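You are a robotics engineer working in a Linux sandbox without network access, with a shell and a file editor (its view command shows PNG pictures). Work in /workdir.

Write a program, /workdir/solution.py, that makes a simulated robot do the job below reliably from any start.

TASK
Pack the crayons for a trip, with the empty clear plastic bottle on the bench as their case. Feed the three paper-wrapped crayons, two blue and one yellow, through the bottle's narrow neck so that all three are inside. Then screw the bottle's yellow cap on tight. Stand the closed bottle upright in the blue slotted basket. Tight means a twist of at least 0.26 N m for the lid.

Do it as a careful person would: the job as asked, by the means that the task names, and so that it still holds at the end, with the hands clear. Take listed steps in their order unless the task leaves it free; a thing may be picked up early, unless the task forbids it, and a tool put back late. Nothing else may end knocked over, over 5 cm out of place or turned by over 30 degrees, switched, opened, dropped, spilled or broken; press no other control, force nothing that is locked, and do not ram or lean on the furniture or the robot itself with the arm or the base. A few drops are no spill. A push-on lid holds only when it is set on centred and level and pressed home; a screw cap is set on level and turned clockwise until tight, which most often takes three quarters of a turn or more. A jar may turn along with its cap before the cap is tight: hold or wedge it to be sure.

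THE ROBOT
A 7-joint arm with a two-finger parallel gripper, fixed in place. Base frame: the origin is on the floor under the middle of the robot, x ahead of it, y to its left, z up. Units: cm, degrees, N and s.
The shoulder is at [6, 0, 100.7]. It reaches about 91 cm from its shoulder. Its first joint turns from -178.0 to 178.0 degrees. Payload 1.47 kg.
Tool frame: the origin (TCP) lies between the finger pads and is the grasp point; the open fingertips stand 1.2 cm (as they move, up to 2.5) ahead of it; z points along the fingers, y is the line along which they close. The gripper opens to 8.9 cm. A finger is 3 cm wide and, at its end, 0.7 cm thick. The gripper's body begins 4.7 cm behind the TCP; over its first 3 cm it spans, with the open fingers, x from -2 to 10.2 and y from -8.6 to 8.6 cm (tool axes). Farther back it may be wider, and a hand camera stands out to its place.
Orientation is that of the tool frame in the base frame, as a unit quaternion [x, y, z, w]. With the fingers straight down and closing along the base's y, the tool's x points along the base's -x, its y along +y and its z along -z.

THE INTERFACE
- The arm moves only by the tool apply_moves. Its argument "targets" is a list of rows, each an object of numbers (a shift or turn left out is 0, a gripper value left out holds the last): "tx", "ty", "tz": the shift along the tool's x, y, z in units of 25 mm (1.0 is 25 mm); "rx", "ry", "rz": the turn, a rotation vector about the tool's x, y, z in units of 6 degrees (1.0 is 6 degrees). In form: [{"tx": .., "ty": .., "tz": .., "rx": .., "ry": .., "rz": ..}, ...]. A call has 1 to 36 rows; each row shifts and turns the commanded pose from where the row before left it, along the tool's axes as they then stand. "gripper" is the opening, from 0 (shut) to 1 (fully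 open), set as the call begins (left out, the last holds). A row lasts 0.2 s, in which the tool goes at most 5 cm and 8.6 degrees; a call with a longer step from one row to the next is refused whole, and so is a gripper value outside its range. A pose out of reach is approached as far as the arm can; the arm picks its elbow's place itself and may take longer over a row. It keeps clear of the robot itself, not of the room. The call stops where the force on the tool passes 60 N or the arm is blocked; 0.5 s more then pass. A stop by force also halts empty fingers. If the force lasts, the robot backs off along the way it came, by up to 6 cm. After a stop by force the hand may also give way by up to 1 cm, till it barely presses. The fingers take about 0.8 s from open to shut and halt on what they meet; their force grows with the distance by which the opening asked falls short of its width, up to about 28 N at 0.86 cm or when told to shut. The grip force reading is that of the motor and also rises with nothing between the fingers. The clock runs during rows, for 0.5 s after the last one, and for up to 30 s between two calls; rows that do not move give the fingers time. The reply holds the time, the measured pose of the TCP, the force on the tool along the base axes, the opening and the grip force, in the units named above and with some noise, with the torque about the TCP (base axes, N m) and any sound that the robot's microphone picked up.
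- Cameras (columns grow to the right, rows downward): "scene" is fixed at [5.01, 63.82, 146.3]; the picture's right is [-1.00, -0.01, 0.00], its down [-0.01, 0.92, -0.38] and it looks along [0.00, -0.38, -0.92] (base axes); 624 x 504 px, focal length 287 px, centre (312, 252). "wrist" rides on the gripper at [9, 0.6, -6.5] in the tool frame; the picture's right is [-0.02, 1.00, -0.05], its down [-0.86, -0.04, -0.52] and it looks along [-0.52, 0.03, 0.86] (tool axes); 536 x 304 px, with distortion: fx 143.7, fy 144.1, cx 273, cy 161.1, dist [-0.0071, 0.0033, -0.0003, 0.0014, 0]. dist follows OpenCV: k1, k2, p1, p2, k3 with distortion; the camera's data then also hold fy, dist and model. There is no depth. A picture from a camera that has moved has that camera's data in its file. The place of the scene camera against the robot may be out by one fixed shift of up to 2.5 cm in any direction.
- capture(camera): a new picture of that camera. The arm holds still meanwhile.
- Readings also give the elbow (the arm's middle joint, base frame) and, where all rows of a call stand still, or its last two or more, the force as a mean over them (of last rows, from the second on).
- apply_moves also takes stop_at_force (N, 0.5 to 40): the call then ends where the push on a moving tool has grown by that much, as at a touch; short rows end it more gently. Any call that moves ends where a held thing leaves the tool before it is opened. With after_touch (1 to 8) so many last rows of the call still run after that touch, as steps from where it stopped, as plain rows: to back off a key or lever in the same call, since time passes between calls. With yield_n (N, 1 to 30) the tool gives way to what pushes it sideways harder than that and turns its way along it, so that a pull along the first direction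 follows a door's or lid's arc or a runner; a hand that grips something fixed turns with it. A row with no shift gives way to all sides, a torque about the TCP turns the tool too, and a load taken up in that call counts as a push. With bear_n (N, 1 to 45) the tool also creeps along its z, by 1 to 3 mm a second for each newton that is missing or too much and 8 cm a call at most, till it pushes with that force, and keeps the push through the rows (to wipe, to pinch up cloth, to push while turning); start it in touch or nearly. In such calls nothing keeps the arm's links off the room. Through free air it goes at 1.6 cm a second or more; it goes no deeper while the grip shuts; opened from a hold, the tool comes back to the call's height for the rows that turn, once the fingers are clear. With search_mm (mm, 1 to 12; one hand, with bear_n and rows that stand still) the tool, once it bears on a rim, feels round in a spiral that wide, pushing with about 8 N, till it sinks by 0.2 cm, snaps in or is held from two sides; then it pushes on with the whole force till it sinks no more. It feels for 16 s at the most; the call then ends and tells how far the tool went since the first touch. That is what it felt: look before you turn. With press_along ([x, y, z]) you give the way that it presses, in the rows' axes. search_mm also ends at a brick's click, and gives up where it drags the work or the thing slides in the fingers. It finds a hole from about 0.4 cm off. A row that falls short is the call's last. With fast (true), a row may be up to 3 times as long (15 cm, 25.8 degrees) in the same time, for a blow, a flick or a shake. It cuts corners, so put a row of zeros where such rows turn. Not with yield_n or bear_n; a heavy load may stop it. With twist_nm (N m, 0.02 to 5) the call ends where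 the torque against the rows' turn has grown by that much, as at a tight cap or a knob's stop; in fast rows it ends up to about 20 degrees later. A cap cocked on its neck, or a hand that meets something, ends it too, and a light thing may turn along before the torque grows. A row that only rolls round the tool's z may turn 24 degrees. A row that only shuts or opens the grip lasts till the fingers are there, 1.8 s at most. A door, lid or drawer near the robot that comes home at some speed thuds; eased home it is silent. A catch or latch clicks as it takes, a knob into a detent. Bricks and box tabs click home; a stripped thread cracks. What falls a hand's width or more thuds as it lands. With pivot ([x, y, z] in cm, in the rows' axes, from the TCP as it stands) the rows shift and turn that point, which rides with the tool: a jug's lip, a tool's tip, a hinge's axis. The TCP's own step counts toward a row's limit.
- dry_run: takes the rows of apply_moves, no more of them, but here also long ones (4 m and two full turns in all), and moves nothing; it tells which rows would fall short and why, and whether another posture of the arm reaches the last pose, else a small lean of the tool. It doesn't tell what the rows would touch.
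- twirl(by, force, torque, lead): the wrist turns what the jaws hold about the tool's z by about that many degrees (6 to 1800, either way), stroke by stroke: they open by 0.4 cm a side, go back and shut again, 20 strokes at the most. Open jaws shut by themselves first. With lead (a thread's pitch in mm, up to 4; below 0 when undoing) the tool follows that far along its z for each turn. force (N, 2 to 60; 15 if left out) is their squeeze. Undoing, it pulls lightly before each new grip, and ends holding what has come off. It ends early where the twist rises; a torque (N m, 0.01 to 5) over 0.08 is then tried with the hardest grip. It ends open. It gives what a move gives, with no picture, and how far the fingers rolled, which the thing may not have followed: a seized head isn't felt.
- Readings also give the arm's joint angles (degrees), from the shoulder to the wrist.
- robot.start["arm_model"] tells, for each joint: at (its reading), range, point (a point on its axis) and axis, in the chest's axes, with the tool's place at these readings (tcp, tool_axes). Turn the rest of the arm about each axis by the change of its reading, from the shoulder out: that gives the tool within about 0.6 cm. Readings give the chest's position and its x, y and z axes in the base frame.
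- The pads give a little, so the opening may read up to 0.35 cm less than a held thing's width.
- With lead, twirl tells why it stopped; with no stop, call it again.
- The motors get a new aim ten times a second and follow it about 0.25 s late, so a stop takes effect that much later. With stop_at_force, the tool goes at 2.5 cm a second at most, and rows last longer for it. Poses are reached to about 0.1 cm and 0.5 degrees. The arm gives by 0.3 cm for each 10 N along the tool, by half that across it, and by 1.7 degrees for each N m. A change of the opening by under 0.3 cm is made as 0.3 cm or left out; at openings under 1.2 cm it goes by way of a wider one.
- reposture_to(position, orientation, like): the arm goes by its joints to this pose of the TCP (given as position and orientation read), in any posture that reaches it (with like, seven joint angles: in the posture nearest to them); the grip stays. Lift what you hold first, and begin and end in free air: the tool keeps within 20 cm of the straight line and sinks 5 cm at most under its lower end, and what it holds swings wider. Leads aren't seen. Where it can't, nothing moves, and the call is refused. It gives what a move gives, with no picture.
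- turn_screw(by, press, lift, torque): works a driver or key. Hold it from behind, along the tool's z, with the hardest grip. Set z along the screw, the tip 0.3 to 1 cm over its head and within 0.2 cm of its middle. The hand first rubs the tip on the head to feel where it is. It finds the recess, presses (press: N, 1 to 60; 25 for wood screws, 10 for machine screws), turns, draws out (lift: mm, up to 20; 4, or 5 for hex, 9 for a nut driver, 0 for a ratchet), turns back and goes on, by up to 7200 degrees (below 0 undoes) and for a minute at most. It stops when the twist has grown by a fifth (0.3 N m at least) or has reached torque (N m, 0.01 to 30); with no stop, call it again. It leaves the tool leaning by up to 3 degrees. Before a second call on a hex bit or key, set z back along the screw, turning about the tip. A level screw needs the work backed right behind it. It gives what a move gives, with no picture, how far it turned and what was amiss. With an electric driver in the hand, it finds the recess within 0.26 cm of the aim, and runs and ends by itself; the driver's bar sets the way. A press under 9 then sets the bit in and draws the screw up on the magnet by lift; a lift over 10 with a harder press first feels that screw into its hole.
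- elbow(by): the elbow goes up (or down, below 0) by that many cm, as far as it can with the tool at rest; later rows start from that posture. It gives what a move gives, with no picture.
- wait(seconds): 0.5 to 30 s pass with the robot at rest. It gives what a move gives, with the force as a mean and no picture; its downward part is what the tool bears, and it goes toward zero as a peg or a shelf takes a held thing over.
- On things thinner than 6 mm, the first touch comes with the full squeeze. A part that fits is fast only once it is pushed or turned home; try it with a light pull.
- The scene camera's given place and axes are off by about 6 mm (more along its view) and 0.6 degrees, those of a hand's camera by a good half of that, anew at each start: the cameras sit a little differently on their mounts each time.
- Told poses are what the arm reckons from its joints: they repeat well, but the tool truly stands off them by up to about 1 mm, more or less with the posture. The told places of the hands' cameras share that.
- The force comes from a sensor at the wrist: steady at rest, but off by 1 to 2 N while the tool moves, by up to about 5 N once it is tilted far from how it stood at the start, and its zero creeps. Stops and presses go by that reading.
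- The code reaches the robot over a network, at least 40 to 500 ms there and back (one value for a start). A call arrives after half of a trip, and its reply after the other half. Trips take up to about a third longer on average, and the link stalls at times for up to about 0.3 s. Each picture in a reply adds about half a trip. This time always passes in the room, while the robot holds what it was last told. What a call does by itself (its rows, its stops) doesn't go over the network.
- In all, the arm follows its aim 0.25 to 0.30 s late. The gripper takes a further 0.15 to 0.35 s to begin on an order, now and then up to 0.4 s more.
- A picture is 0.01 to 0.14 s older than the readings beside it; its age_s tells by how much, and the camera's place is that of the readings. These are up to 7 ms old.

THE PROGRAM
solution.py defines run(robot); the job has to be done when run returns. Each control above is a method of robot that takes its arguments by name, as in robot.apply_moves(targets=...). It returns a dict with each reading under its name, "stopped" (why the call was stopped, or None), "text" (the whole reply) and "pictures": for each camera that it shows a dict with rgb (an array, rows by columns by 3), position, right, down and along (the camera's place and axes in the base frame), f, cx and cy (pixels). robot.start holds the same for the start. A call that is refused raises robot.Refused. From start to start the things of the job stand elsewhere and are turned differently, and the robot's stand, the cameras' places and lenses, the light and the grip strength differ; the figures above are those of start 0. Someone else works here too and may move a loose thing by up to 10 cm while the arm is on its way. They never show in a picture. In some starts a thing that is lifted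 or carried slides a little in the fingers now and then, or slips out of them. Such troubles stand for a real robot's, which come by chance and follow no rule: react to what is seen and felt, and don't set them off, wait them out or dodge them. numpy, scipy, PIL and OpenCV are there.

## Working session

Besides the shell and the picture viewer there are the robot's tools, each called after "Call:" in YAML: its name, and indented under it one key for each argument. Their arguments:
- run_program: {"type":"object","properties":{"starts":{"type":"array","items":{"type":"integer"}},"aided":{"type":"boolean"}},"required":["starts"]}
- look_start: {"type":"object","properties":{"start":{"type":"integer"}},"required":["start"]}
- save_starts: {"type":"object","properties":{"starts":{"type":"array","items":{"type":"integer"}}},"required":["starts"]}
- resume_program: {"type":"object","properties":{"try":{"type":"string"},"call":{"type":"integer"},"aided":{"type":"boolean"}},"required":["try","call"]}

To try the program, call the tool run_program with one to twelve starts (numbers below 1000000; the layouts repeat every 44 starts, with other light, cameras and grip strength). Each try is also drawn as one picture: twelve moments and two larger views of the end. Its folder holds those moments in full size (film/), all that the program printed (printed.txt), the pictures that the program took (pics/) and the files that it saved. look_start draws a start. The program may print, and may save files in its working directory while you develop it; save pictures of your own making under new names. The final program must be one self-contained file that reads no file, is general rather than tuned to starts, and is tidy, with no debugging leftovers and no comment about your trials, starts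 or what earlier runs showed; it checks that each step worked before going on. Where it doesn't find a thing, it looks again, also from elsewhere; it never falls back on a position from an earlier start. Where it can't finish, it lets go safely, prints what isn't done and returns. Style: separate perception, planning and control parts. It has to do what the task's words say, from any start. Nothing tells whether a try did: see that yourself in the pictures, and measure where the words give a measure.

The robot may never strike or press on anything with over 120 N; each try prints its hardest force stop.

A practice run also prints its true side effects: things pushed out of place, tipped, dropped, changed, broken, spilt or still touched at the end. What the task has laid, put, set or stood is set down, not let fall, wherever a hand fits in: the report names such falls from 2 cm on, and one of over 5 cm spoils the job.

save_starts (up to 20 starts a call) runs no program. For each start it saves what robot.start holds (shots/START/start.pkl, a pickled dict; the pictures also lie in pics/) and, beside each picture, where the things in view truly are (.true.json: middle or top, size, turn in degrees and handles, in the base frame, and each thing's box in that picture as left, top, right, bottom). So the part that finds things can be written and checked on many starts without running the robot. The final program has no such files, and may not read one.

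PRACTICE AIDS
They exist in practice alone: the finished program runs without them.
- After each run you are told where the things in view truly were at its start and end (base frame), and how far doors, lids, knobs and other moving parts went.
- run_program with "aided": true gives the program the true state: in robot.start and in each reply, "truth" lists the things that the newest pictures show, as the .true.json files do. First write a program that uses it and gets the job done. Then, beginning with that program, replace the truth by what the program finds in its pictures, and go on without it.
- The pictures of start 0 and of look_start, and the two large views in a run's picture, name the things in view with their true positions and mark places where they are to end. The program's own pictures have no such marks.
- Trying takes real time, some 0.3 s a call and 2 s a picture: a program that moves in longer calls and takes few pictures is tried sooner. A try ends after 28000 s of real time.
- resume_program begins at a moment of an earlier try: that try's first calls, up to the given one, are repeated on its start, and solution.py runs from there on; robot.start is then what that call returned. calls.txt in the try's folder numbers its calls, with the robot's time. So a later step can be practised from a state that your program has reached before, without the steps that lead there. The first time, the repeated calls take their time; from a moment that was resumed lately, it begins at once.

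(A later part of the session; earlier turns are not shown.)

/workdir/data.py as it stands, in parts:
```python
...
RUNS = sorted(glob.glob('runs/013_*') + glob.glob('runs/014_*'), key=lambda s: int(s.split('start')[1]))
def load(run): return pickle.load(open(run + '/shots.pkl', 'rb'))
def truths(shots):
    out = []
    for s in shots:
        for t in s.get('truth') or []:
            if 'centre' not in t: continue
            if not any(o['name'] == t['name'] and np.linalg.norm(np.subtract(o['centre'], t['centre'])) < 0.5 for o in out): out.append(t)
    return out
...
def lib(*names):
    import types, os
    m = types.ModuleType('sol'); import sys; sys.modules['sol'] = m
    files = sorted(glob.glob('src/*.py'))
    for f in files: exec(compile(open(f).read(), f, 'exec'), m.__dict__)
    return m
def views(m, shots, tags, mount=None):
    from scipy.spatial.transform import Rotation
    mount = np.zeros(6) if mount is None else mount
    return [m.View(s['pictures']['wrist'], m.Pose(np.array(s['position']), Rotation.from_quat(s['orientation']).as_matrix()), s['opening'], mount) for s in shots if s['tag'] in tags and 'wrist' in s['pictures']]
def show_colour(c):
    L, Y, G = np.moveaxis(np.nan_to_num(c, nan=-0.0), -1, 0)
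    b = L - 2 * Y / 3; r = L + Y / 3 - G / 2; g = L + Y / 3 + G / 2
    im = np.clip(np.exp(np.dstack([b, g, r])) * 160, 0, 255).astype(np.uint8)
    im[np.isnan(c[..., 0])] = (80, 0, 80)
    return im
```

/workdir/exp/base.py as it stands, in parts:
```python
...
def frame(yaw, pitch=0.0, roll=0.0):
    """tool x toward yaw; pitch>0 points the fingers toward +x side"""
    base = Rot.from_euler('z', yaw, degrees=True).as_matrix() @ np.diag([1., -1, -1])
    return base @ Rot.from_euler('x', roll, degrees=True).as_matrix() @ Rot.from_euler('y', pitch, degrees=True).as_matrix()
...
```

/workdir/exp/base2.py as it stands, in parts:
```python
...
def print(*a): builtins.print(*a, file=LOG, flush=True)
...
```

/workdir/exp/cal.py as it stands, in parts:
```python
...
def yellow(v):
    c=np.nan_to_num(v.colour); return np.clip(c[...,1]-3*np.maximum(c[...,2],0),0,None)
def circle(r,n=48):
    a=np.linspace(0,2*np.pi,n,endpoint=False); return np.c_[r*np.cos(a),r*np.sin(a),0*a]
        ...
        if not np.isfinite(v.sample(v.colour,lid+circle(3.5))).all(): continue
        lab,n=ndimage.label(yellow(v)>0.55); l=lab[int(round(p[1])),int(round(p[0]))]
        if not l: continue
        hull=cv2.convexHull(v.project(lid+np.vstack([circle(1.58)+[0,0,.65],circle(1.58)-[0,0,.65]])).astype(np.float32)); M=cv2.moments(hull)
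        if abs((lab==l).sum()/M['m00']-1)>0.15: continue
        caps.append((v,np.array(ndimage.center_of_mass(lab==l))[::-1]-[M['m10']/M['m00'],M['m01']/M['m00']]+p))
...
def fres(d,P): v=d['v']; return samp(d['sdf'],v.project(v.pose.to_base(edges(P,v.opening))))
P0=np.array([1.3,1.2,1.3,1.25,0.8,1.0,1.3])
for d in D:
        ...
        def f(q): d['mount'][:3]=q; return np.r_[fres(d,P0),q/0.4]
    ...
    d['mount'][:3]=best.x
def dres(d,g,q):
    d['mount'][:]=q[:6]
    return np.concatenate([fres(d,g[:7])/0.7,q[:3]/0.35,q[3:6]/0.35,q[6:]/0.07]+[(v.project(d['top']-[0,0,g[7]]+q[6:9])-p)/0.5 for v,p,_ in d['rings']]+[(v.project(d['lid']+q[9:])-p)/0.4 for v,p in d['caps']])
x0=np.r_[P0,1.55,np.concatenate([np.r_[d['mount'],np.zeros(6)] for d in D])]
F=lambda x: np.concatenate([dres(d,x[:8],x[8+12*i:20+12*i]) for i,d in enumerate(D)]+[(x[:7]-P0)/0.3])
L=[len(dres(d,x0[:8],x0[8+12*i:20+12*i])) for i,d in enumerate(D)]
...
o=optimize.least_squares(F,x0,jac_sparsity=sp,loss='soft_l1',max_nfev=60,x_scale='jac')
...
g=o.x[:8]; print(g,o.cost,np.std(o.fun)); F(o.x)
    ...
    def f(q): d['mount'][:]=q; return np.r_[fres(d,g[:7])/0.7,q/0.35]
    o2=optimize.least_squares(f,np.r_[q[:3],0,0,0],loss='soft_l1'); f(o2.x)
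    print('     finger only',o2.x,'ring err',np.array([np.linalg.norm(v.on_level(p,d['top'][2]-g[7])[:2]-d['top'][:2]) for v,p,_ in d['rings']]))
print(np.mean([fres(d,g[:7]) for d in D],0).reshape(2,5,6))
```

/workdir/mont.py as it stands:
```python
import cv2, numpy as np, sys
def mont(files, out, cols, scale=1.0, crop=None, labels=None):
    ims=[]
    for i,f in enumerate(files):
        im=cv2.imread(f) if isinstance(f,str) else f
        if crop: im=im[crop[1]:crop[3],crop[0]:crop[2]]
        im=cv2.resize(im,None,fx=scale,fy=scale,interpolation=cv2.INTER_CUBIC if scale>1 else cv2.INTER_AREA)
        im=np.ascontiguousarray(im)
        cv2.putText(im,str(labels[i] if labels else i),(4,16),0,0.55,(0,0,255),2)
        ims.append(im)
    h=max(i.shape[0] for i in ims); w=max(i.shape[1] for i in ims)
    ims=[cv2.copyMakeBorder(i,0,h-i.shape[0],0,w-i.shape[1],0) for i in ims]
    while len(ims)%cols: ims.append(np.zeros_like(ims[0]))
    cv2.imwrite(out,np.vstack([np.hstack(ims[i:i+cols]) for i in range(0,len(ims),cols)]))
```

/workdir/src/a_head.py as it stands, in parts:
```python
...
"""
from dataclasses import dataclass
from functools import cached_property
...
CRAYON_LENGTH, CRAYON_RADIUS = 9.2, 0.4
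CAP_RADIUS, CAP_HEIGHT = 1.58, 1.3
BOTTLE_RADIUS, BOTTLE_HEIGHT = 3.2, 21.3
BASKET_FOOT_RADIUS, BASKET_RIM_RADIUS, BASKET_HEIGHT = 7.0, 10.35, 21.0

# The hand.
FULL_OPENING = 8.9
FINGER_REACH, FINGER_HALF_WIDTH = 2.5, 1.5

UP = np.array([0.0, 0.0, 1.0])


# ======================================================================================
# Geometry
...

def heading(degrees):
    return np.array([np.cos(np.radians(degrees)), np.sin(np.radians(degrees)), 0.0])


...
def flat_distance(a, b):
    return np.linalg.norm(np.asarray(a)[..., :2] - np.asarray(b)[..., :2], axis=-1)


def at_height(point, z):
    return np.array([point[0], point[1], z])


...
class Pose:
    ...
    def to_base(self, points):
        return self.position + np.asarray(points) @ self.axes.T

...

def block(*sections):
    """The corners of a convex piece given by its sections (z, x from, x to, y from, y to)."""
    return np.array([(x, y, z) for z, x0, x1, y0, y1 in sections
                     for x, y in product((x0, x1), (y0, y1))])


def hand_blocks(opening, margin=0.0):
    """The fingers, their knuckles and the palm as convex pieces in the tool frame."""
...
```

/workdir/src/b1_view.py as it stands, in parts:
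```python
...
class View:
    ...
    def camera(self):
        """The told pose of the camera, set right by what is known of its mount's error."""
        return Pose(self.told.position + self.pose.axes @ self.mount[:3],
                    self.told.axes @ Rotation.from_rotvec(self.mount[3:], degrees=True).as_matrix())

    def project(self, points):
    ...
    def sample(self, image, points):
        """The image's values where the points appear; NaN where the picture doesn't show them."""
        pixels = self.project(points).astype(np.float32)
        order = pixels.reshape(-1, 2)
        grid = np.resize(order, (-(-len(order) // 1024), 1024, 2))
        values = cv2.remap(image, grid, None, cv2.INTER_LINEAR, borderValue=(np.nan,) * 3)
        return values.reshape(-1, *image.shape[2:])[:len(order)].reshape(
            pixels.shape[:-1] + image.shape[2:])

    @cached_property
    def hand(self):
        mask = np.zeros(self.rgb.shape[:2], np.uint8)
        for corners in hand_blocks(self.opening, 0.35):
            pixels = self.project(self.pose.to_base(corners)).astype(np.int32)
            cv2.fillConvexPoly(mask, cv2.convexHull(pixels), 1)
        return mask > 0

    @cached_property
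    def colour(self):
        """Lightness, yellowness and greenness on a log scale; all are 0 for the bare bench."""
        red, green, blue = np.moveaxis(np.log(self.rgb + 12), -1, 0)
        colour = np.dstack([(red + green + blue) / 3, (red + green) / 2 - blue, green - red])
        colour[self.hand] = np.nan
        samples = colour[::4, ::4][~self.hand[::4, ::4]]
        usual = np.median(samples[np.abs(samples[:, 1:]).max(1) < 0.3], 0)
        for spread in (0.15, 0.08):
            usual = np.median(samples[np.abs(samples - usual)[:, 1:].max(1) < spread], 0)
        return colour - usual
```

```bash
cd /workdir && python3 - <<'E'
s=open('exp/cal.py').read()
s=s.replace("lab,n=ndimage.label(yellow(v)>0.55); l=","ch=(v.rgb[...,0]+v.rgb[...,1])/2*(1-np.exp(-yellow(v))); lab,n=ndimage.label(ch>0.45*ch[int(round(p[1])),int(round(p[0]))]); l=").replace(">0.15: continue",">0.25: continue")
s=s.replace("(v.project(d['top']-[0,0,g[7]]+q[6:9])-p)","(v.project(app(d,v,g)+q[6:9])-p)")
s=s.replace("def dres(","def app(d,v,g):\n    u=(v.camera.position-d['top'])*[1,1,0]; return d['top']-[0,0,g[7]]+g[8]*u/np.linalg.norm(u)\ndef dres(")
s=s.replace("x0=np.r_[P0,1.55,","x0=np.r_[P0,1.3,0.1,").replace("[:8]","[:9]").replace(":,:8]",":,:9]").replace("8+12*i:20+12*i","9+12*i:21+12*i")
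s=s.replace("P0=np.array([1.3,1.2,1.3,1.25,0.8,1.0,1.3])","P0=np.array([1.4,1.2,1.5,1.2,0.76,0.8,1.4]); W=np.array([.5,.5,float(sys.argv[1]),float(sys.argv[1]),.5,.5,.5])").replace("(x[:7]-P0)/0.3","(x[:7]-P0)/W")
s=s.replace("[:2]-d['top'][:2]) for","[:2]-app(d,v,g)[:2]) for")
s=s.replace("print(np.mean([fres","print('mean mount',o.x[9:].reshape(-1,12).mean(0),'sd',o.x[9:].reshape(-1,12).std(0))#")
open('exp/cal.py','w').write(s)
E
python3 exp/cal.py 0.5 | sed -n '1p;$p'; python3 exp/cal.py 0.02
```

```text
[1.365 1.105 1.641 1.025 0.696 0.879 1.368 1.345 0.179] 91.77794296370254 0.5015849501573695
mean mount [-0.13  0.12  0.   -0.03 -0.06  0.04 -0.03  0.   -0.   -0.    0.    0.02] sd [0.18 0.17 0.35 0.25 0.28 0.22 0.04 0.03 0.05 0.04 0.04 0.03]
[1.369 1.123 1.504 1.182 0.79  0.815 1.412 1.342 0.191] 96.59336179368304 0.5140534326319599
start0 [-0.16  0.15  0.47  0.12  0.25 -0.1 ] [-0.09  0.08  0.03] 6 finger rms 0.16 r 1.45
     finger only [-0.17  0.21  0.48  0.07 -0.    0.01] ring err [0.15 0.16 0.1  0.07 0.2 ]
start2 [-0.39  0.14  0.28  0.11 -0.02 -0.24] [ 0.    0.04 -0.06] 7 finger rms 0.12 r 1.44
     finger only [-0.38  0.15  0.29  0.03 -0.02 -0.17] ring err [0.03 0.09 0.09 0.11 0.1 ]
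start5 [-0.23  0.24  0.   -0.05 -0.51  0.03] [-0.   -0.02 -0.05] 3 finger rms 0.21 r 1.44
     finger only [-0.22  0.15 -0.01 -0.   -0.1  -0.05] ring err [0.12 0.09 0.08 0.06 0.09]
start9 [-0.33  0.26  0.23  0.39  0.28  0.22] [-0.08  0.   -0.06] 5 finger rms 0.13 r 1.45
     finger only [-0.3   0.29  0.28  0.12  0.14  0.28] ring err [0.06 0.08 0.12 0.13 0.04]
start12 [-0.18  0.54  0.17  0.19 -0.17 -0.25] [ 0.01 -0.03  0.01] 6 finger rms 0.11 r 1.44
     finger only [-0.17  0.52  0.18  0.09 -0.07 -0.31] ring err [0.03 0.04 0.08 0.09 0.03]
start13 [ 0.06 -0.06 -0.2  -0.34 -0.66  0.45] [-0.01  0.05  0.05] 6 finger rms 0.13 r 1.44
     finger only [ 0.04 -0.19 -0.25 -0.1  -0.11  0.27] ring err [0.08 0.08 0.05 0.03 0.08]
start16 [-0.36  0.02  0.67  0.11  0.43  0.08] [-0.    0.03  0.02] 5 finger rms 0.13 r 1.46
     finger only [-0.35  0.08  0.68  0.01  0.16  0.22] ring err [0.04 0.06 0.01 0.01 0.08]
start17 [-0.2  -0.11  0.15  0.03 -0.09 -0.31] [-0.    0.    0.03] 4 finger rms 0.49 r 1.46
     finger only [-0.2  -0.11  0.15  0.   -0.1  -0.32] ring err [0.05 0.05 0.05 0.06 0.03]
start22 [-0.22  0.18 -0.41 -0.15 -0.17 -0.04] [-0.05 -0.02 -0.09] 5 finger rms 0.21 r 1.43
     finger only [-0.23  0.16 -0.42 -0.11 -0.11 -0.05] ring err [0.06 0.1  0.13 0.17]
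start23 [-0.17  0.13 -0.48 -0.46 -0.01  0.34] [-0.05 -0.02  0.08] 6 finger rms 0.12 r 1.43
     finger only [-0.2   0.11 -0.53 -0.16  0.02  0.24] ring err [0.09 0.1  0.03 0.09 0.12]
start30 [-0.09  0.25 -0.54 -0.02 -0.27  0.11] [ 0.01 -0.    0.08] 6 finger rms 0.10 r 1.44
     finger only [-0.08  0.2  -0.53 -0.05 -0.06  0.04] ring err [0.07 0.09 0.11 0.08 0.11]
start36 [-0.06 -0.01 -0.06 -0.19  0.08  0.07] [-0.11 -0.04 -0.03] 7 finger rms 0.78 r 1.45
     finger only [-0.06 -0.02 -0.06 -0.19  0.11  0.06] ring err [0.13 0.11 0.13 0.17 0.08]
start37 [ 0.18 -0.08 -0.22 -0.49 -0.06  0.26] [-0.07  0.01  0.03] 4 finger rms 0.11 r 1.45
     finger only [ 0.14 -0.09 -0.28 -0.13 -0.07  0.21] ring err [0.06 0.09 0.11 0.06 0.1 ]
start39 [ 0.26  0.08  0.28  0.19  0.12 -0.04] [ 0.02 -0.04 -0.05] 7 finger rms 0.10 r 1.45
     finger only [ 0.27  0.1   0.29  0.12  0.06 -0.02] ring err [0.09 0.06 0.07 0.08 0.1 ]
mean mount [-0.14  0.12  0.02 -0.04 -0.06  0.04 -0.03  0.   -0.   -0.01  0.    0.01] sd [0.18 0.17 0.35 0.25 0.28 0.22 0.04 0.03 0.05 0.04 0.04 0.03]
```

```bash
cd /workdir
python3 - <<'E'
s=open('src/a_head.py').read()
i=s.index('def block(')
s=s[:i]+'''def circle(radius, count=32):
    angles = np.linspace(0, 2 * np.pi, count, endpoint=False)
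    return radius * np.column_stack([np.cos(angles), np.sin(angles), np.zeros(count)])


def square(half, step):
    """A level grid of offsets around the origin; x runs along its first index."""
    steps = np.arange(-round(half / step), round(half / step) + 1) * step
    return np.stack(np.meshgrid(steps, steps, [0.0], indexing="ij"), -1)[:, :, 0]


def finger_reach(opening):
    return float(np.interp(opening, [3.0, 4.5, 6.5, FULL_OPENING], [FINGER_REACH, 2.4, 2.05, 1.25]))


def gripper_boxes(opening):
    """The fingers, their knuckles and the palm as (x, y, z) ranges in the tool frame."""
    inner, tip = opening / 2, finger_reach(opening)
    finger = np.array([[(-1.5, 1.5), (inner, inner + 0.8), (tip - 1.2, tip)],
                       [(-1.5, 1.5), (inner, inner + 1.4), (tip - 4.5, tip - 1.2)],
                       [(-1.2, 1.2), (0.9 * inner, inner + 3.4), (-4.0, tip - 4.2)],
                       [(-1.0, 1.0), (0.6 * inner, 0.7 * inner + 5.5), (-7.5, -4.0)]])
    palm = [(-2.2, 2.2), (-5.5, 5.5), (-8.0, -4.7)]
    return np.array([*finger, *np.sort(finger * [[1], [-1], [1]]), palm])


'''
s=s.replace('''def heading(degrees):
    return np.array([np.cos(np.radians(degrees)), np.sin(np.radians(degrees)), 0.0])''','''def heading(degrees):
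    angle = np.radians(degrees)
    return np.stack([np.cos(angle), np.sin(angle), 0 * angle], -1)''')
s=s.replace("BOTTLE_RADIUS, BOTTLE_HEIGHT = 3.2, 21.3\n","BOTTLE_RADIUS, BOTTLE_HEIGHT = 3.2, 21.3\nRING_RADIUS, RING_DEPTH = 1.45, 1.34\n")
open('src/a_head.py','w').write(s)
s=open('src/b1_view.py').read()
s=s.replace('''        for corners in hand_blocks(self.opening, 0.35):
            pixels = self.project(self.pose.to_base(corners)).astype(np.int32)''','''        for box in gripper_boxes(self.opening) + [-0.2, 0.2]:
            pixels = self.project(self.pose.to_base(list(product(*box)))).astype(np.int32)''')
s=s.rstrip('\n')+'''

    @cached_property
    def tints(self):
        """Lightness, and how strongly each pixel is yellow rather than green, and dark blue."""
        light, yellowness, greenness = np.moveaxis(cv2.blur(self.colour, (1, 1)), -1, 0)
        yellow = np.maximum(yellowness - 3 * np.maximum(greenness - 0.05, 0), -0.1)
        return cv2.GaussianBlur(np.dstack([light, yellow, -yellowness - light / 2]), (3, 3), 0.6)


def calibrate_mount(views):
    """How far the camera sits off its told place, from the outline of the open fingers."""
    view = copy(views[0])
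    grey = np.percentile([each.rgb.mean(2) for each in views], 75, axis=0).astype(np.float32)
    dark, light = np.percentile(grey[view.hand], 15), np.median(grey[~view.hand])
    behind = np.maximum(ndimage.maximum_filter(cv2.blur(grey, (3, 3)), 11), (dark + 2 * light) / 3)
    inside = cv2.resize((grey - dark) / (behind - dark), None, fx=4, fy=4,
                        interpolation=cv2.INTER_CUBIC) < 0.5
    distance = ndimage.distance_transform_edt(~inside) - ndimage.distance_transform_edt(inside)
    distance = cv2.resize(distance / 4, grey.shape[::-1], interpolation=cv2.INTER_AREA)
    outline = np.vstack([np.linspace(*edge, 6) for edge in FINGER_EDGES]) + [0, view.opening / 2, 0]
    outline = view.pose.to_base(np.vstack([outline, outline * [1, -1, 1]]))

    def misfit(mount):
        view.mount = mount
        pixels = view.project(outline).T[::-1]
        return np.r_[ndimage.map_coordinates(distance, pixels, order=1, mode="nearest") / 0.5,
                     mount / 0.35]

    fits = [optimize.least_squares(misfit, [x, y, 0, 0, 0, 0], loss="soft_l1")
            for x, y in product((-0.4, 0.4), repeat=2)]
    return min(fits, key=lambda fit: fit.cost).x


'''
s=s.replace("cv2.blur(self.colour, (1, 1))","self.colour")
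open('src/b1_view.py','w').write(s)
s=open('src/a_head.py').read()
s=s.replace("from dataclasses","from copy import copy\nfrom dataclasses")
s=s.replace("FINGER_REACH, FINGER_HALF_WIDTH = 2.5, 1.5\n","""FINGER_REACH, FINGER_HALF_WIDTH = 2.5, 1.5
FINGER_EDGES = [  # An open finger's outline as the camera sees it; y counts from the pad.
    ((-1.37, 0.0, -1.8), (-1.37, 0.0, 0.5)), ((-0.8, 0.0, 1.12), (0.8, 0.0, 1.12)),
    ((1.5, 0.3, 1.18), (1.5, 0.6, 1.18)), ((1.5, 0.79, -0.1), (1.5, 0.79, 0.9)),
    ((0.81, 1.41, -2.0), (0.81, 1.41, -0.7))]
""")
open('src/a_head.py','w').write(s)
E
cat > src/b2_find.py <<'E'
@dataclass
class Sighting:
    """Where a thing seems to be, how well it matched (0 to 1) and where it was seen from."""
    place: np.ndarray
    score: float
    eye: np.ndarray
    yaw: float = 0.0
    colour: str = "yellow"


def ramp(value, low, high):
    return np.clip((value - low) / (high - low), 0, 1)


def level_grid(view, z, near=None, reach=14.0, step=0.25):
    """Places on a level: those around near, or else all that the view resolves well."""
    if near is None:
        near, reach = view.camera.position, 1.1 * abs(view.camera.position[2] - z)
    return at_height(near, z) + square(reach, step)


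def peaks(score, least, apart):
    score = np.nan_to_num(score)
    return (score > least) & (score == ndimage.maximum_filter(score, apart))


def crayon_match(view, tips, yaws, colour):
    """How well crayons match that have the middle of their tips here and point this way."""
    paper = [(u, v) for u in (-7.0, -6.4, -5.8, -2.6, -2.0, -1.4) for v in (0, -0.65, 0.65)]
    ends = [(u + du, v) for u, out in ((0.0, 1.9), (-7.75, -0.9))
            for du, v in ((0, 0), (0, -1.0), (0, 1.0), (out, 0))]
    along, across = np.array(paper + ends).T[..., None]
    points = (tips[..., None, :] + along * heading(yaws)[..., None, :]
              + across * heading(yaws + 90)[..., None, :])
    values = view.sample(view.tints, points)
    light, tint = values[..., :18, 0], values[..., 1 if colour == "yellow" else 2]
    middle, left, right = light[..., 0::3], light[..., 1::3], light[..., 2::3]
    ridge = middle - (left + right) / 2 - 0.4 * np.abs(left - right)
    ridge = np.minimum(ridge[..., :3].mean(-1), ridge[..., 3:].mean(-1))
    bare = tint[..., 0:18:3].max(-1)
    tip = tint[..., 18] - np.maximum(tint[..., 19:22].max(-1), bare)
    butt = tint[..., 22] - np.median(tint[..., 23:26], -1)
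    parts = np.maximum([ridge / 0.12, tip / 0.2, (butt + 0.03) / 0.15], 0)
    return np.nan_to_num(np.prod(parts / np.hypot(parts, 0.7), 0))


def find_crayons(view, bench, near=None):
    """Crayons lying on the bench: a light ridge of paper between two coloured ends."""
    grid = level_grid(view, bench + CRAYON_RADIUS, near)
    tints, found = view.sample(view.tints, grid), []
    for colour, tint in (("yellow", tints[..., 1]), ("blue", tints[..., 2])):
        smooth = cv2.GaussianBlur(np.nan_to_num(tint), (0, 0), 1.0)
        tips = grid[peaks(ndimage.white_tophat(smooth, 7), 0.07, 5)]
        if len(tips) == 0:
            continue
        yaws = np.arange(0.0, 360.0, 3.0)
        for tip, scores in zip(tips, crayon_match(view, tips[:, None], yaws[None], colour)):
            if scores.max() < 0.12:
                continue
            trials = tip + square(0.4, 0.08).reshape(-1, 1, 3)
            turns = yaws[scores.argmax()] + np.arange(-4.0, 4.1, 1.0)
            fine = crayon_match(view, trials, turns[None], colour)
            weight = np.maximum(fine - 0.9 * fine.max(), 0)
            yaw = np.average(turns, weights=weight.sum(0))
            place = np.average(trials[:, 0], 0, weight.sum(1)) - 3.4 * heading(yaw)
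            found.append(Sighting(place, fine.max(), view.camera.position, yaw, colour))
    found.sort(key=lambda sighting: -sighting.score)
    return [one for index, one in enumerate(found)
            if all(flat_distance(one.place, other.place) > 1.5 for other in found[:index])]


E
cat > exp/t_cray.py <<'E'
import sys,time; sys.path.insert(0,'.')
from data import *
from mont import mont
m=lib(); fp=[]; errs=[]
for r in RUNS:
    S=load(r); T=truths(S); mount=m.calibrate_mount(views(m,S,('survey',))); V=views(m,S,('survey',),mount)
    C=[t for t in T if t['name']=='crayon']; bench=C[0]['foot_top_z'][0]; t0=time.time()
    hits=[[] for c in C]; false=[]
    for v in V:
        for s in m.find_crayons(v,bench):
            k=[i for i,c in enumerate(C) if m.flat_distance(c['centre'],s.place)<1.5]
            if k:
                c=C[k[0]]; hits[k[0]].append(s.score); d=s.place-c['centre']
                if s.score>0.4: errs.append([d@m.heading(c['yaw']),d@m.heading(c['yaw']+90),(s.yaw-c['yaw']+180)%360-180])
            else:
                false.append(s.score)
                u,w=np.meshgrid(np.arange(-7,7,0.2),np.arange(-3,3,0.2))
                fp.append((s.score,show_colour(v.sample(v.colour,s.place+u[...,None]*m.heading(s.yaw)+w[...,None]*m.heading(s.yaw+90))),s.colour[0]))
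    print(r[9:],mount[:3],'%.1fs'%(time.time()-t0),*[np.sort(h)[::-1][:4] for h in hits],'FALSE',np.sort(false)[::-1][:4])
print(np.mean(errs,0),np.std(errs,0))
fp.sort(key=lambda a:-a[0]); mont([f[1] for f in fp[:36]],'tmp/m.png',6,3,labels=['%.2f%s'%(f[0],f[2]) for f in fp[:36]])
E
python3 exp/t_cray.py
```

```text
start0 [-0.18  0.23  0.47] 1.4s [0.91 0.9  0.88 0.85] [0.61 0.57 0.53 0.44] [0.83 0.82 0.8  0.79] FALSE [0.86 0.79 0.75 0.72]
start2 [-0.39  0.15  0.28] 1.1s [0.91 0.9  0.87 0.75] [0.81 0.78 0.78] [0.6  0.55 0.48] FALSE [0.83 0.83 0.83 0.81]
start5 [-0.23  0.17 -0.02] 0.9s [0.62 0.58 0.49 0.33] [0.74 0.69 0.68 0.6 ] [0.74 0.73 0.67 0.55] FALSE [0.84 0.78 0.77 0.74]
start9 [-0.32  0.29  0.26] 1.2s [0.76 0.43 0.36] [0.85 0.85 0.85 0.8 ] [0.9  0.89 0.86 0.79] FALSE [0.83 0.81 0.81 0.8 ]
start12 [-0.18  0.53  0.17] 1.0s [0.83 0.75 0.75 0.61] [0.88 0.88 0.82 0.62] [0.76 0.55 0.54 0.54] FALSE [0.87 0.8  0.8  0.79]
start13 [ 0.03 -0.17 -0.26] 0.9s [0.83 0.82 0.82 0.76] [0.79 0.77 0.76 0.63] [0.91 0.9  0.89 0.87] FALSE [0.77 0.75 0.74 0.71]
start16 [-0.36  0.06  0.67] 1.1s [0.85 0.82 0.75 0.73] [0.71 0.69 0.67 0.54] [0.81 0.79 0.73 0.72] FALSE [0.88 0.87 0.85 0.84]
start17 [-0.21 -0.1   0.13] 1.3s [0.92 0.9  0.9  0.86] [0.88 0.87 0.24] [0.92 0.87 0.85 0.85] FALSE [0.83 0.82 0.81 0.81]
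start22 [-0.24  0.16 -0.42] 1.2s [0.78 0.68 0.58] [0.81 0.77 0.73 0.62] [0.86 0.86 0.84 0.75] FALSE [0.84 0.83 0.82 0.79]
start23 [-0.2   0.11 -0.53] 1.4s [0.86 0.85 0.84 0.78] [0.77 0.75 0.74 0.66] [0.88 0.87 0.83 0.8 ] FALSE [0.78 0.76 0.75 0.72]
start30 [-0.09  0.22 -0.54] 1.3s [0.89 0.88 0.83 0.76] [0.86 0.83 0.76 0.67] [0.84 0.82 0.81 0.76] FALSE [0.84 0.82 0.76 0.75]
start36 [-0.08 -0.04 -0.07] 1.1s [0.91 0.88 0.87 0.86] [0.83 0.79 0.76 0.71] [0.91 0.9  0.89 0.84] FALSE [0.85 0.84 0.82 0.82]
start37 [ 0.13 -0.08 -0.28] 1.3s [0.92 0.9  0.85 0.83] [0.81 0.78 0.76 0.71] [0.85 0.84] FALSE [0.91 0.85 0.83 0.82]
start39 [0.25 0.09 0.27] 1.0s [0.68 0.68 0.66 0.61] [0.69 0.53 0.52 0.49] [0.77 0.76 0.73 0.68] FALSE [0.8  0.77 0.75 0.75]
[-0.2  -0.01  7.29] [ 0.37  0.16 71.21]
```

View /workdir/tmp/m.png

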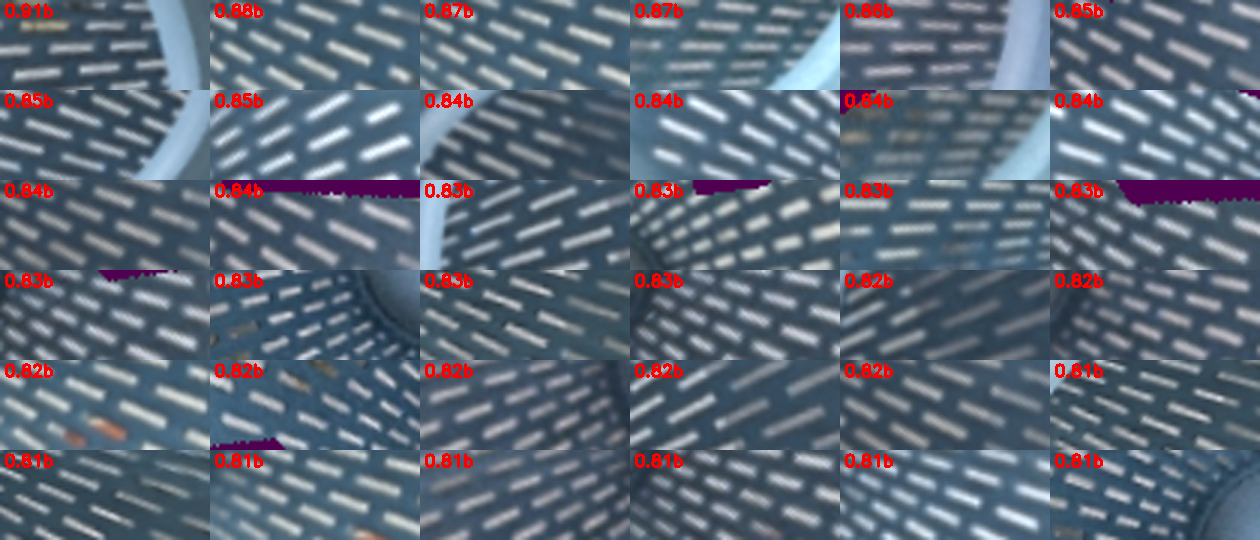

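```bash
cd /workdir && python3 - <<'E'
s=open('src/b1_view.py').read()
i=s.index('    @cached_property\n    def tints'); j=s.index('def calibrate_mount')
s=s[:i]+'''    @cached_property
    def tints(self):
        """Lightness and yellowness (blue below 0), with green things faded to shaded bench."""
        light, yellowness, greenness = np.moveaxis(self.colour, -1, 0)
        green = np.maximum(np.minimum(greenness - 0.04, yellowness), 0)
        return np.dstack([light - (light + 0.15) * ramp(green, 0.1, 0.4),
                          yellowness - np.minimum(3 * green, np.maximum(yellowness, 0))])


'''+s[j:]
open('src/b1_view.py','w').write(s)
s=open('src/b2_find.py').read()
i=s.index('def crayon_match')
s=s[:i]+'''def spread_out(places, yaws, along, across):
    """The points at these offsets from each place, for things that point toward the yaws."""
    return (places[..., None, :] + np.ravel(along)[:, None] * heading(yaws)[..., None, :]
            + np.ravel(across)[:, None] * heading(yaws + 90)[..., None, :])


class CrayonPattern:
    """How a lying crayon looks from above: light paper in its shadow, between two wax ends."""

    def __init__(self, colour):
        self.colour, self.sign = colour, 1 if colour == "yellow" else -1
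        self.along, self.across = np.meshgrid(np.arange(-27, 28) * 0.2, np.arange(-6, 7) * 0.2)
        half_width = np.interp(self.along, [-4.7, -4.5, 3.4, 4.5, 4.7], [-0.1, 0.4, 0.4, 0.15, -0.1])
        body = ramp(half_width - np.abs(self.across), -0.1, 0.1)
        wax = body * ramp(np.abs(self.along + 0.7), 3.4, 3.6)
        paper = (body - wax) * np.where(np.abs(self.along + 0.7) < 0.9, 0.5, 1.0)
        shade = cv2.GaussianBlur(body, (0, 0), 3.0) * (1 - body)
        light = 0.15 * paper - 0.4 * shade - (0.2 if colour == "yellow" else 0.7) * wax
        self.pattern = self._normal(cv2.GaussianBlur(np.dstack([light, self.sign * wax]), (0, 0), 1))

    def _normal(self, patches):
        """Patches of unit strength, without their mean or a slope across the crayon."""
        patches = patches.reshape(-1, self.along.size, 2)
        for trend in (np.ones(self.along.size), self.across.ravel(), self.along.ravel()):
            patches = patches - trend[:, None] * (trend @ patches / (trend @ trend))[:, None]
        return patches / np.hypot(np.linalg.norm(patches, axis=1, keepdims=True), 0.2)

    def rough_match(self, view, places, yaws):
        along, across = np.meshgrid([-3.4, -2.4, 1.0, 2.0, 3.4], [0.0, -0.7, 0.7])
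        values = view.sample(view.tints, spread_out(places, yaws, along, across))
        relief = values[..., :5, :] - (values[..., 5:10, :] + values[..., 10:, :]) / 2
        return np.nan_to_num(np.minimum(relief[..., :4, 0].min(-1), self.sign * relief[..., 4, 1]))

    def match(self, view, places, yaws):
        patches = view.sample(view.tints, spread_out(places, yaws, self.along, self.across))
        likeness = np.nan_to_num((self._normal(patches) * self.pattern).sum(1))
        return np.sqrt(np.maximum(likeness, 0).prod(-1))

    def refine(self, view, place, yaw):
        trials = np.array(list(product((0, -1, 1), repeat=3)))
        for step in (0.3, 0.3, 0.15, 0.1, 0.05, 0.03):
            places = place + step * (trials[:, :1] * heading(yaw)
                                     + trials[:, 1:2] * heading(yaw + 90) / 2)
            yaws = yaw + 10 * step * trials[:, 2]
            scores = self.match(view, places, yaws)
            place, yaw = places[scores.argmax()], yaws[scores.argmax()]
        return Sighting(place, scores.max(), view.camera.position, yaw, self.colour)

    def find(self, view, grid):
        tint = np.nan_to_num(self.sign * view.sample(view.tints, grid)[..., 1])
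        tips = grid[peaks(ndimage.white_tophat(cv2.GaussianBlur(tint, (0, 0), 1.2), 9), 0.06, 5)]
        if len(tips) == 0:
            return []
        turns = np.arange(0.0, 360.0, 3.0)
        rough = self.rough_match(view, tips[:, None] - 3.4 * heading(turns), turns[None])
        tip, way = np.nonzero((rough > 0.01) & (rough == ndimage.maximum_filter1d(rough, 9, mode="wrap")))
        if len(tip) == 0:
            return []
        places, yaws = tips[tip] - 3.4 * heading(turns[way]), turns[way]
        likely = self.match(view, places, yaws) > 0.3
        return [self.refine(view, place, yaw) for place, yaw in zip(places[likely], yaws[likely])]


CRAYON_PATTERNS = CrayonPattern("yellow"), CrayonPattern("blue")


def find_crayons(view, bench, near=None):
    grid = level_grid(view, bench + CRAYON_RADIUS, near)
    return distinct([seen for pattern in CRAYON_PATTERNS for seen in pattern.find(view, grid)], 0.45)


def distinct(sightings, least):
    """The good sightings, best first, without those that repeat a better one."""
    ranked = sorted((seen for seen in sightings if seen.score > least), key=lambda seen: -seen.score)
    return [seen for index, seen in enumerate(ranked)
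            if all(flat_distance(seen.place, better.place) > 1.2 for better in ranked[:index])]


'''
open('src/b2_find.py','w').write(s)
E
python3 exp/t_cray.py
```

```text
start0 [-0.18  0.23  0.47] 6.1s [0.92 0.91 0.88 0.85] [0.71 0.7  0.7  0.65] [0.91 0.9  0.87 0.84] FALSE [0.7  0.65 0.64 0.64]
start2 [-0.39  0.15  0.28] 7.3s [0.93 0.9  0.86 0.83] [0.9  0.85 0.83] [0.88 0.87 0.75] FALSE [0.78 0.71 0.7  0.7 ]
start5 [-0.23  0.17 -0.02] 6.2s [0.8  0.79 0.76 0.76] [0.92 0.91 0.91 0.9 ] [0.87 0.86 0.85 0.84] FALSE [0.56 0.55 0.54 0.54]
start9 [-0.32  0.29  0.26] 4.1s [0.89 0.83 0.75] [0.91 0.87 0.85 0.85] [0.9  0.9  0.85 0.85] FALSE [0.72 0.66 0.64 0.62]
start12 [-0.18  0.53  0.17] 4.9s [0.91 0.9  0.89 0.84] [0.9  0.9  0.89 0.63] [0.86 0.82 0.78 0.71] FALSE [0.74 0.74 0.66 0.66]
start13 [ 0.03 -0.17 -0.26] 4.4s [0.93 0.92 0.84 0.82] [0.92 0.92 0.92 0.81] [0.81 0.79 0.72 0.72] FALSE [0.67 0.61 0.59 0.59]
start16 [-0.36  0.06  0.67] 4.6s [0.88 0.87 0.84 0.79] [0.84 0.81 0.8  0.73] [0.89 0.88 0.86 0.82] FALSE [0.68 0.66 0.58 0.55]
start17 [-0.21 -0.1   0.13] 5.3s [0.94 0.89 0.89 0.87] [0.86 0.86 0.83] [0.91 0.87 0.82] FALSE [0.76 0.73 0.72 0.68]
start22 [-0.24  0.16 -0.42] 5.6s [0.87 0.75 0.67 0.47] [0.89 0.88 0.81 0.69] [0.93 0.88 0.87 0.87] FALSE [0.66 0.59 0.57 0.56]
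start23 [-0.2   0.11 -0.53] 7.3s [0.84 0.84 0.83 0.83] [0.91 0.9  0.89 0.77] [0.84 0.83 0.81 0.81] FALSE [0.64 0.63 0.63 0.62]
start30 [-0.09  0.22 -0.54] 5.9s [0.87 0.86 0.85 0.84] [0.94 0.93 0.93 0.91] [0.91 0.91 0.89 0.88] FALSE [0.59 0.57 0.57 0.56]
start36 [-0.08 -0.04 -0.07] 5.5s [0.94 0.91 0.88 0.82] [0.82 0.78 0.72 0.72] [0.91 0.87 0.86 0.8 ] FALSE [0.73 0.69 0.67 0.67]
start37 [ 0.13 -0.08 -0.28] 5.4s [0.9  0.9  0.89 0.85] [0.92 0.92 0.88 0.86] [0.9  0.81] FALSE [0.71 0.68 0.66 0.65]
start39 [0.25 0.09 0.27] 5.3s [0.87 0.87 0.84 0.83] [0.89 0.87 0.8  0.78] [0.89 0.88 0.86 0.85] FALSE [0.71 0.65 0.65 0.63]
[ -0.05  -0.   -11.43] [ 0.32  0.18 53.13]
```

View /workdir/tmp/m.png

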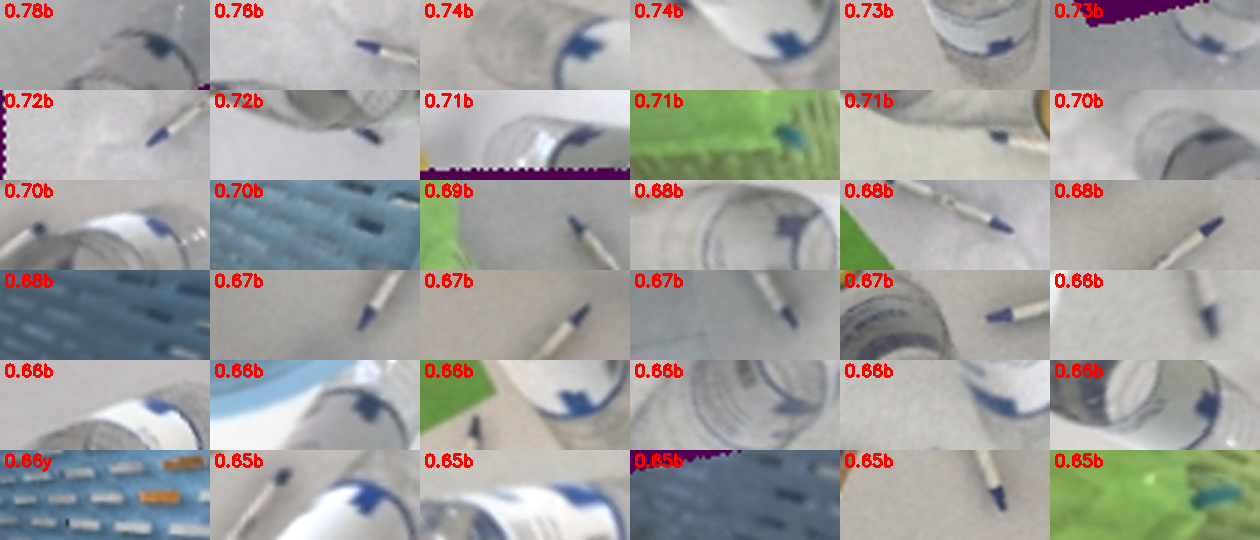

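```bash
cd /workdir && python3 - <<'E'
s=open('src/b2_find.py').read()
i=s.index('        light = 0.15 * paper'); j=s.index('    def rough_match')
s=s[:i]+'''        picture = np.dstack([0.3 * paper - 0.4 * shade, self.sign * wax])
        self.judged = np.column_stack([np.abs(self.along.ravel() + 0.7) < 3.1,
                                       np.ones(self.along.size)])
        self.pattern = self._normal(cv2.GaussianBlur(picture, (0, 0), 1.0))

    def _normal(self, patches):
        """Patches of unit strength without their mean and slopes; lightness counts on the paper."""
        patches = patches.reshape(-1, self.along.size, 2) * self.judged
        for trend in (np.ones_like(self.along), self.across, self.along + 0.7):
            trend = trend.reshape(-1, 1) * self.judged
            patches -= trend * (np.einsum("nic,ic->nc", patches, trend) / (trend ** 2).sum(0))[:, None]
        return patches / np.hypot(np.linalg.norm(patches, axis=1, keepdims=True), 0.3)

'''+s[j:]
s=s.replace("likely = self.match(view, places, yaws) > 0.3","likely = self.match(view, places, yaws) > 0.35")
open('src/b2_find.py','w').write(s)
s=open('exp/t_cray.py').read()
s=s.replace("s.score>0.4: errs.append([","s.score>0.6: errs.append([s.score,").replace("print(np.mean(errs,0),np.std(errs,0))","errs=np.array(errs); g=np.abs(errs[:,3])<20; print(np.mean(errs[g],0),np.std(errs[g],0),g.sum(),errs[~g,0])")
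open('exp/t_cray.py','w').write(s)
E
python3 exp/t_cray.py
```

```text
start0 [-0.18  0.23  0.47] 7.0s [0.93 0.93 0.92 0.87] [0.77 0.75 0.72 0.69] [0.91 0.88 0.86 0.85] FALSE [0.74 0.72 0.7  0.69]
start2 [-0.39  0.15  0.28] 5.8s [0.92 0.86 0.81 0.77] [0.87 0.83 0.82] [0.89 0.88 0.79] FALSE [0.72 0.65 0.63 0.61]
start5 [-0.23  0.17 -0.02] 6.3s [0.83 0.82 0.8  0.77] [0.92 0.92 0.92 0.91] [0.92 0.9  0.89 0.88] FALSE [0.63 0.61 0.61 0.61]
start9 [-0.32  0.29  0.26] 3.9s [0.71] [0.89 0.87 0.85 0.83] [0.83 0.83 0.81 0.8 ] FALSE [0.72 0.72 0.69 0.67]
start12 [-0.18  0.53  0.17] 4.3s [0.85 0.85 0.85 0.82] [0.91 0.91 0.91 0.69] [0.89 0.87 0.78 0.73] FALSE [0.66 0.66 0.66 0.65]
start13 [ 0.03 -0.17 -0.26] 4.1s [0.93 0.9  0.9  0.82] [0.95 0.94 0.93 0.84] [0.85 0.83 0.76 0.75] FALSE [0.66 0.66 0.65 0.63]
start16 [-0.36  0.06  0.67] 5.5s [0.85 0.82 0.81 0.76] [0.86 0.78 0.77 0.7 ] [0.86 0.86 0.81 0.79] FALSE [0.65 0.65 0.65 0.63]
start17 [-0.21 -0.1   0.13] 4.6s [0.89 0.83 0.83 0.79] [0.86 0.86 0.84] [0.87 0.84 0.63] FALSE [0.72 0.72 0.66 0.66]
start22 [-0.24  0.16 -0.42] 6.0s [0.72 0.71 0.64 0.47] [0.89 0.88 0.85 0.67] [0.89 0.83 0.83 0.82] FALSE [0.69 0.68 0.68 0.67]
start23 [-0.2   0.11 -0.53] 6.9s [0.92 0.92 0.92 0.91] [0.92 0.92 0.92 0.83] [0.93 0.93 0.92 0.92] FALSE [0.79 0.73 0.69 0.68]
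start30 [-0.09  0.22 -0.54] 7.6s [0.94 0.92 0.91 0.89] [0.94 0.94 0.93 0.92] [0.92 0.92 0.89 0.89] FALSE [0.74 0.71 0.68 0.68]
start36 [-0.08 -0.04 -0.07] 5.0s [0.95 0.94 0.89 0.86] [0.84 0.78 0.69 0.69] [0.9  0.86 0.84 0.78] FALSE [0.68 0.68 0.66 0.64]
start37 [ 0.13 -0.08 -0.28] 6.2s [0.95 0.94 0.91 0.9 ] [0.93 0.91 0.88 0.87] [0.91 0.85] FALSE [0.73 0.7  0.68 0.67]
start39 [0.25 0.09 0.27] 5.1s [0.9  0.9  0.83 0.81] [0.9  0.9  0.88 0.85] [0.92 0.9  0.89 0.87] FALSE [0.7  0.69 0.65 0.65]
[ 0.85  0.02 -0.01  0.3 ] [0.07 0.18 0.19 1.28] 190 [0.76 0.77 0.82 0.83 0.76 0.81 0.73 0.69 0.75 0.76 0.78 0.63 0.68 0.64 0.71 0.68 0.75]
```

View /workdir/tmp/m.png

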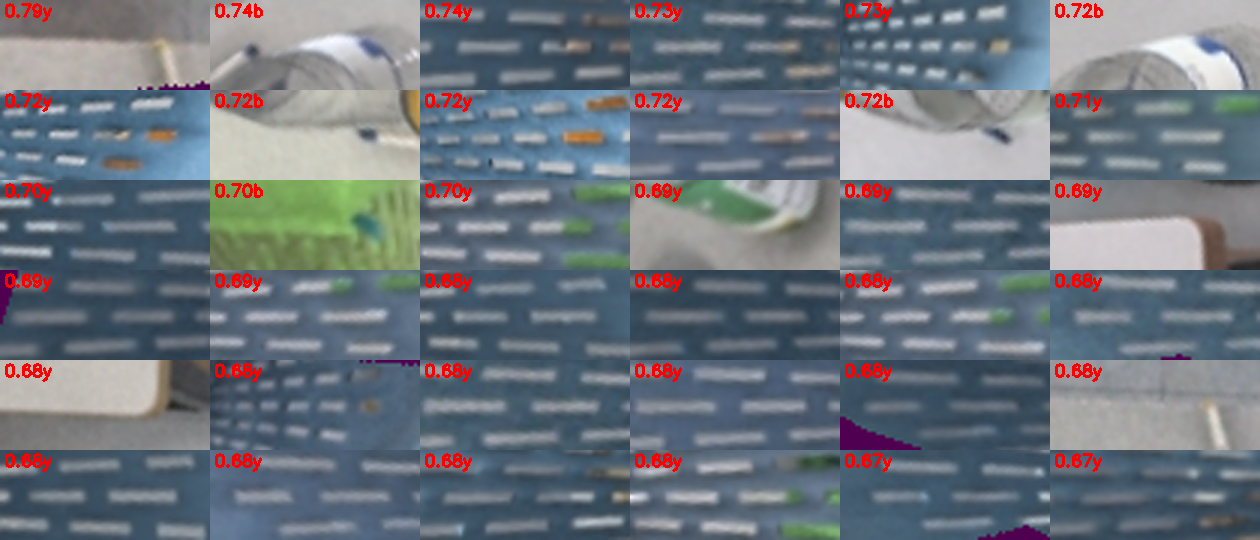

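```bash
cd /workdir && python3 - <<'E'
from data import *
m=lib()
for r in RUNS:
    S=load(r); T=truths(S); V=views(m,S,('survey',)); mount=m.calibrate_mount(V); V=views(m,S,('survey',),mount)
    lid=np.array([t for t in T if t['name']=='lid'][0]['centre'])
    B=[t for t in T if t['name']=='waste basket']; b=min(B,key=lambda t:m.flat_distance(t['centre'],lid)); bc=np.array(b['centre'])
    P=bc+m.square(4,0.3).reshape(-1,3)
    vals=np.vstack([v.sample(v.colour,P) for v in V])
    cap=np.array([v.sample(v.colour,lid[None]+[0,0,0.6])[0] for v in V])
    print(r[9:],b['size'],'basket',np.nanpercentile(vals,[15,50,85],0).T.ravel(),'cap',np.nanmedian(cap,0),np.nanmin(cap[:,2]/cap[:,1]).round(2))
print(sorted({(t['name'],tuple(t['size'])) for t in T}))
E
```

```text
start0 [20.7, 20.7, 21.0] basket [-0.49 -0.15  0.13 -0.28 -0.25 -0.19  0.1   0.16  0.19] cap [-0.28  1.28 -0.18] -0.63
start2 [20.7, 20.7, 21.0] basket [-0.66 -0.4  -0.19 -0.27 -0.22 -0.17  0.15  0.2   0.24] cap [-0.13  0.87 -0.25] -0.36
start5 [20.7, 20.7, 21.0] basket [-0.64 -0.44 -0.18 -0.29 -0.23 -0.2   0.19  0.24  0.3 ] cap [-0.08  1.   -0.21] -1.06
start9 [20.7, 20.7, 21.0] basket [-0.63 -0.34 -0.1  -0.26 -0.21 -0.18  0.18  0.22  0.25] cap [-0.17  1.48 -0.24] -0.23
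start12 [20.7, 20.7, 21.0] basket [-0.41 -0.15  0.05 -0.27 -0.23 -0.2   0.2   0.25  0.28] cap [-0.14  1.02 -0.22] -1.01
start13 [20.7, 20.7, 21.0] basket [-0.43 -0.17  0.03 -0.26 -0.22 -0.19  0.18  0.21  0.25] cap [-0.18  1.31 -0.2 ] -0.31
start16 [20.7, 20.7, 21.0] basket [-0.64 -0.43 -0.16 -0.34 -0.26 -0.18  0.16  0.25  0.31] cap [-0.01  0.86 -0.3 ] -0.43
start17 [20.7, 20.7, 21.0] basket [-0.64 -0.37 -0.14 -0.38 -0.32 -0.28  0.24  0.28  0.34] cap [-0.4   1.16 -0.13] -0.22
start22 [20.7, 20.7, 21.0] basket [-0.61 -0.32 -0.08 -0.25 -0.21 -0.15  0.14  0.21  0.25] cap [-0.18  1.14 -0.24] -0.88
start23 [20.7, 20.7, 21.0] basket [-0.58 -0.26 -0.02 -0.28 -0.24 -0.18  0.14  0.22  0.26] cap [-0.31  1.22 -0.16] -0.22
start30 [20.7, 20.7, 21.0] basket [-0.63 -0.29 -0.06 -0.29 -0.25 -0.19  0.15  0.22  0.26] cap [-0.38  1.46 -0.3 ] -0.86
start36 [20.7, 20.7, 21.0] basket [-0.73 -0.36 -0.14 -0.3  -0.26 -0.2   0.15  0.19  0.23] cap [-0.18  1.11 -0.23] -0.71
start37 [20.7, 20.7, 21.0] basket [-0.47 -0.16  0.04 -0.27 -0.24 -0.2   0.17  0.22  0.25] cap [-0.36  1.16 -0.13] -0.97
start39 [20.7, 20.7, 21.0] basket [-0.56 -0.33 -0.12 -0.29 -0.24 -0.21  0.13  0.17  0.2 ] cap [-0.21  1.41 -0.26] -0.21Traceback (most recent call last):
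  File "<stdin>", line 11, in <module>
KeyError: 'size'
```

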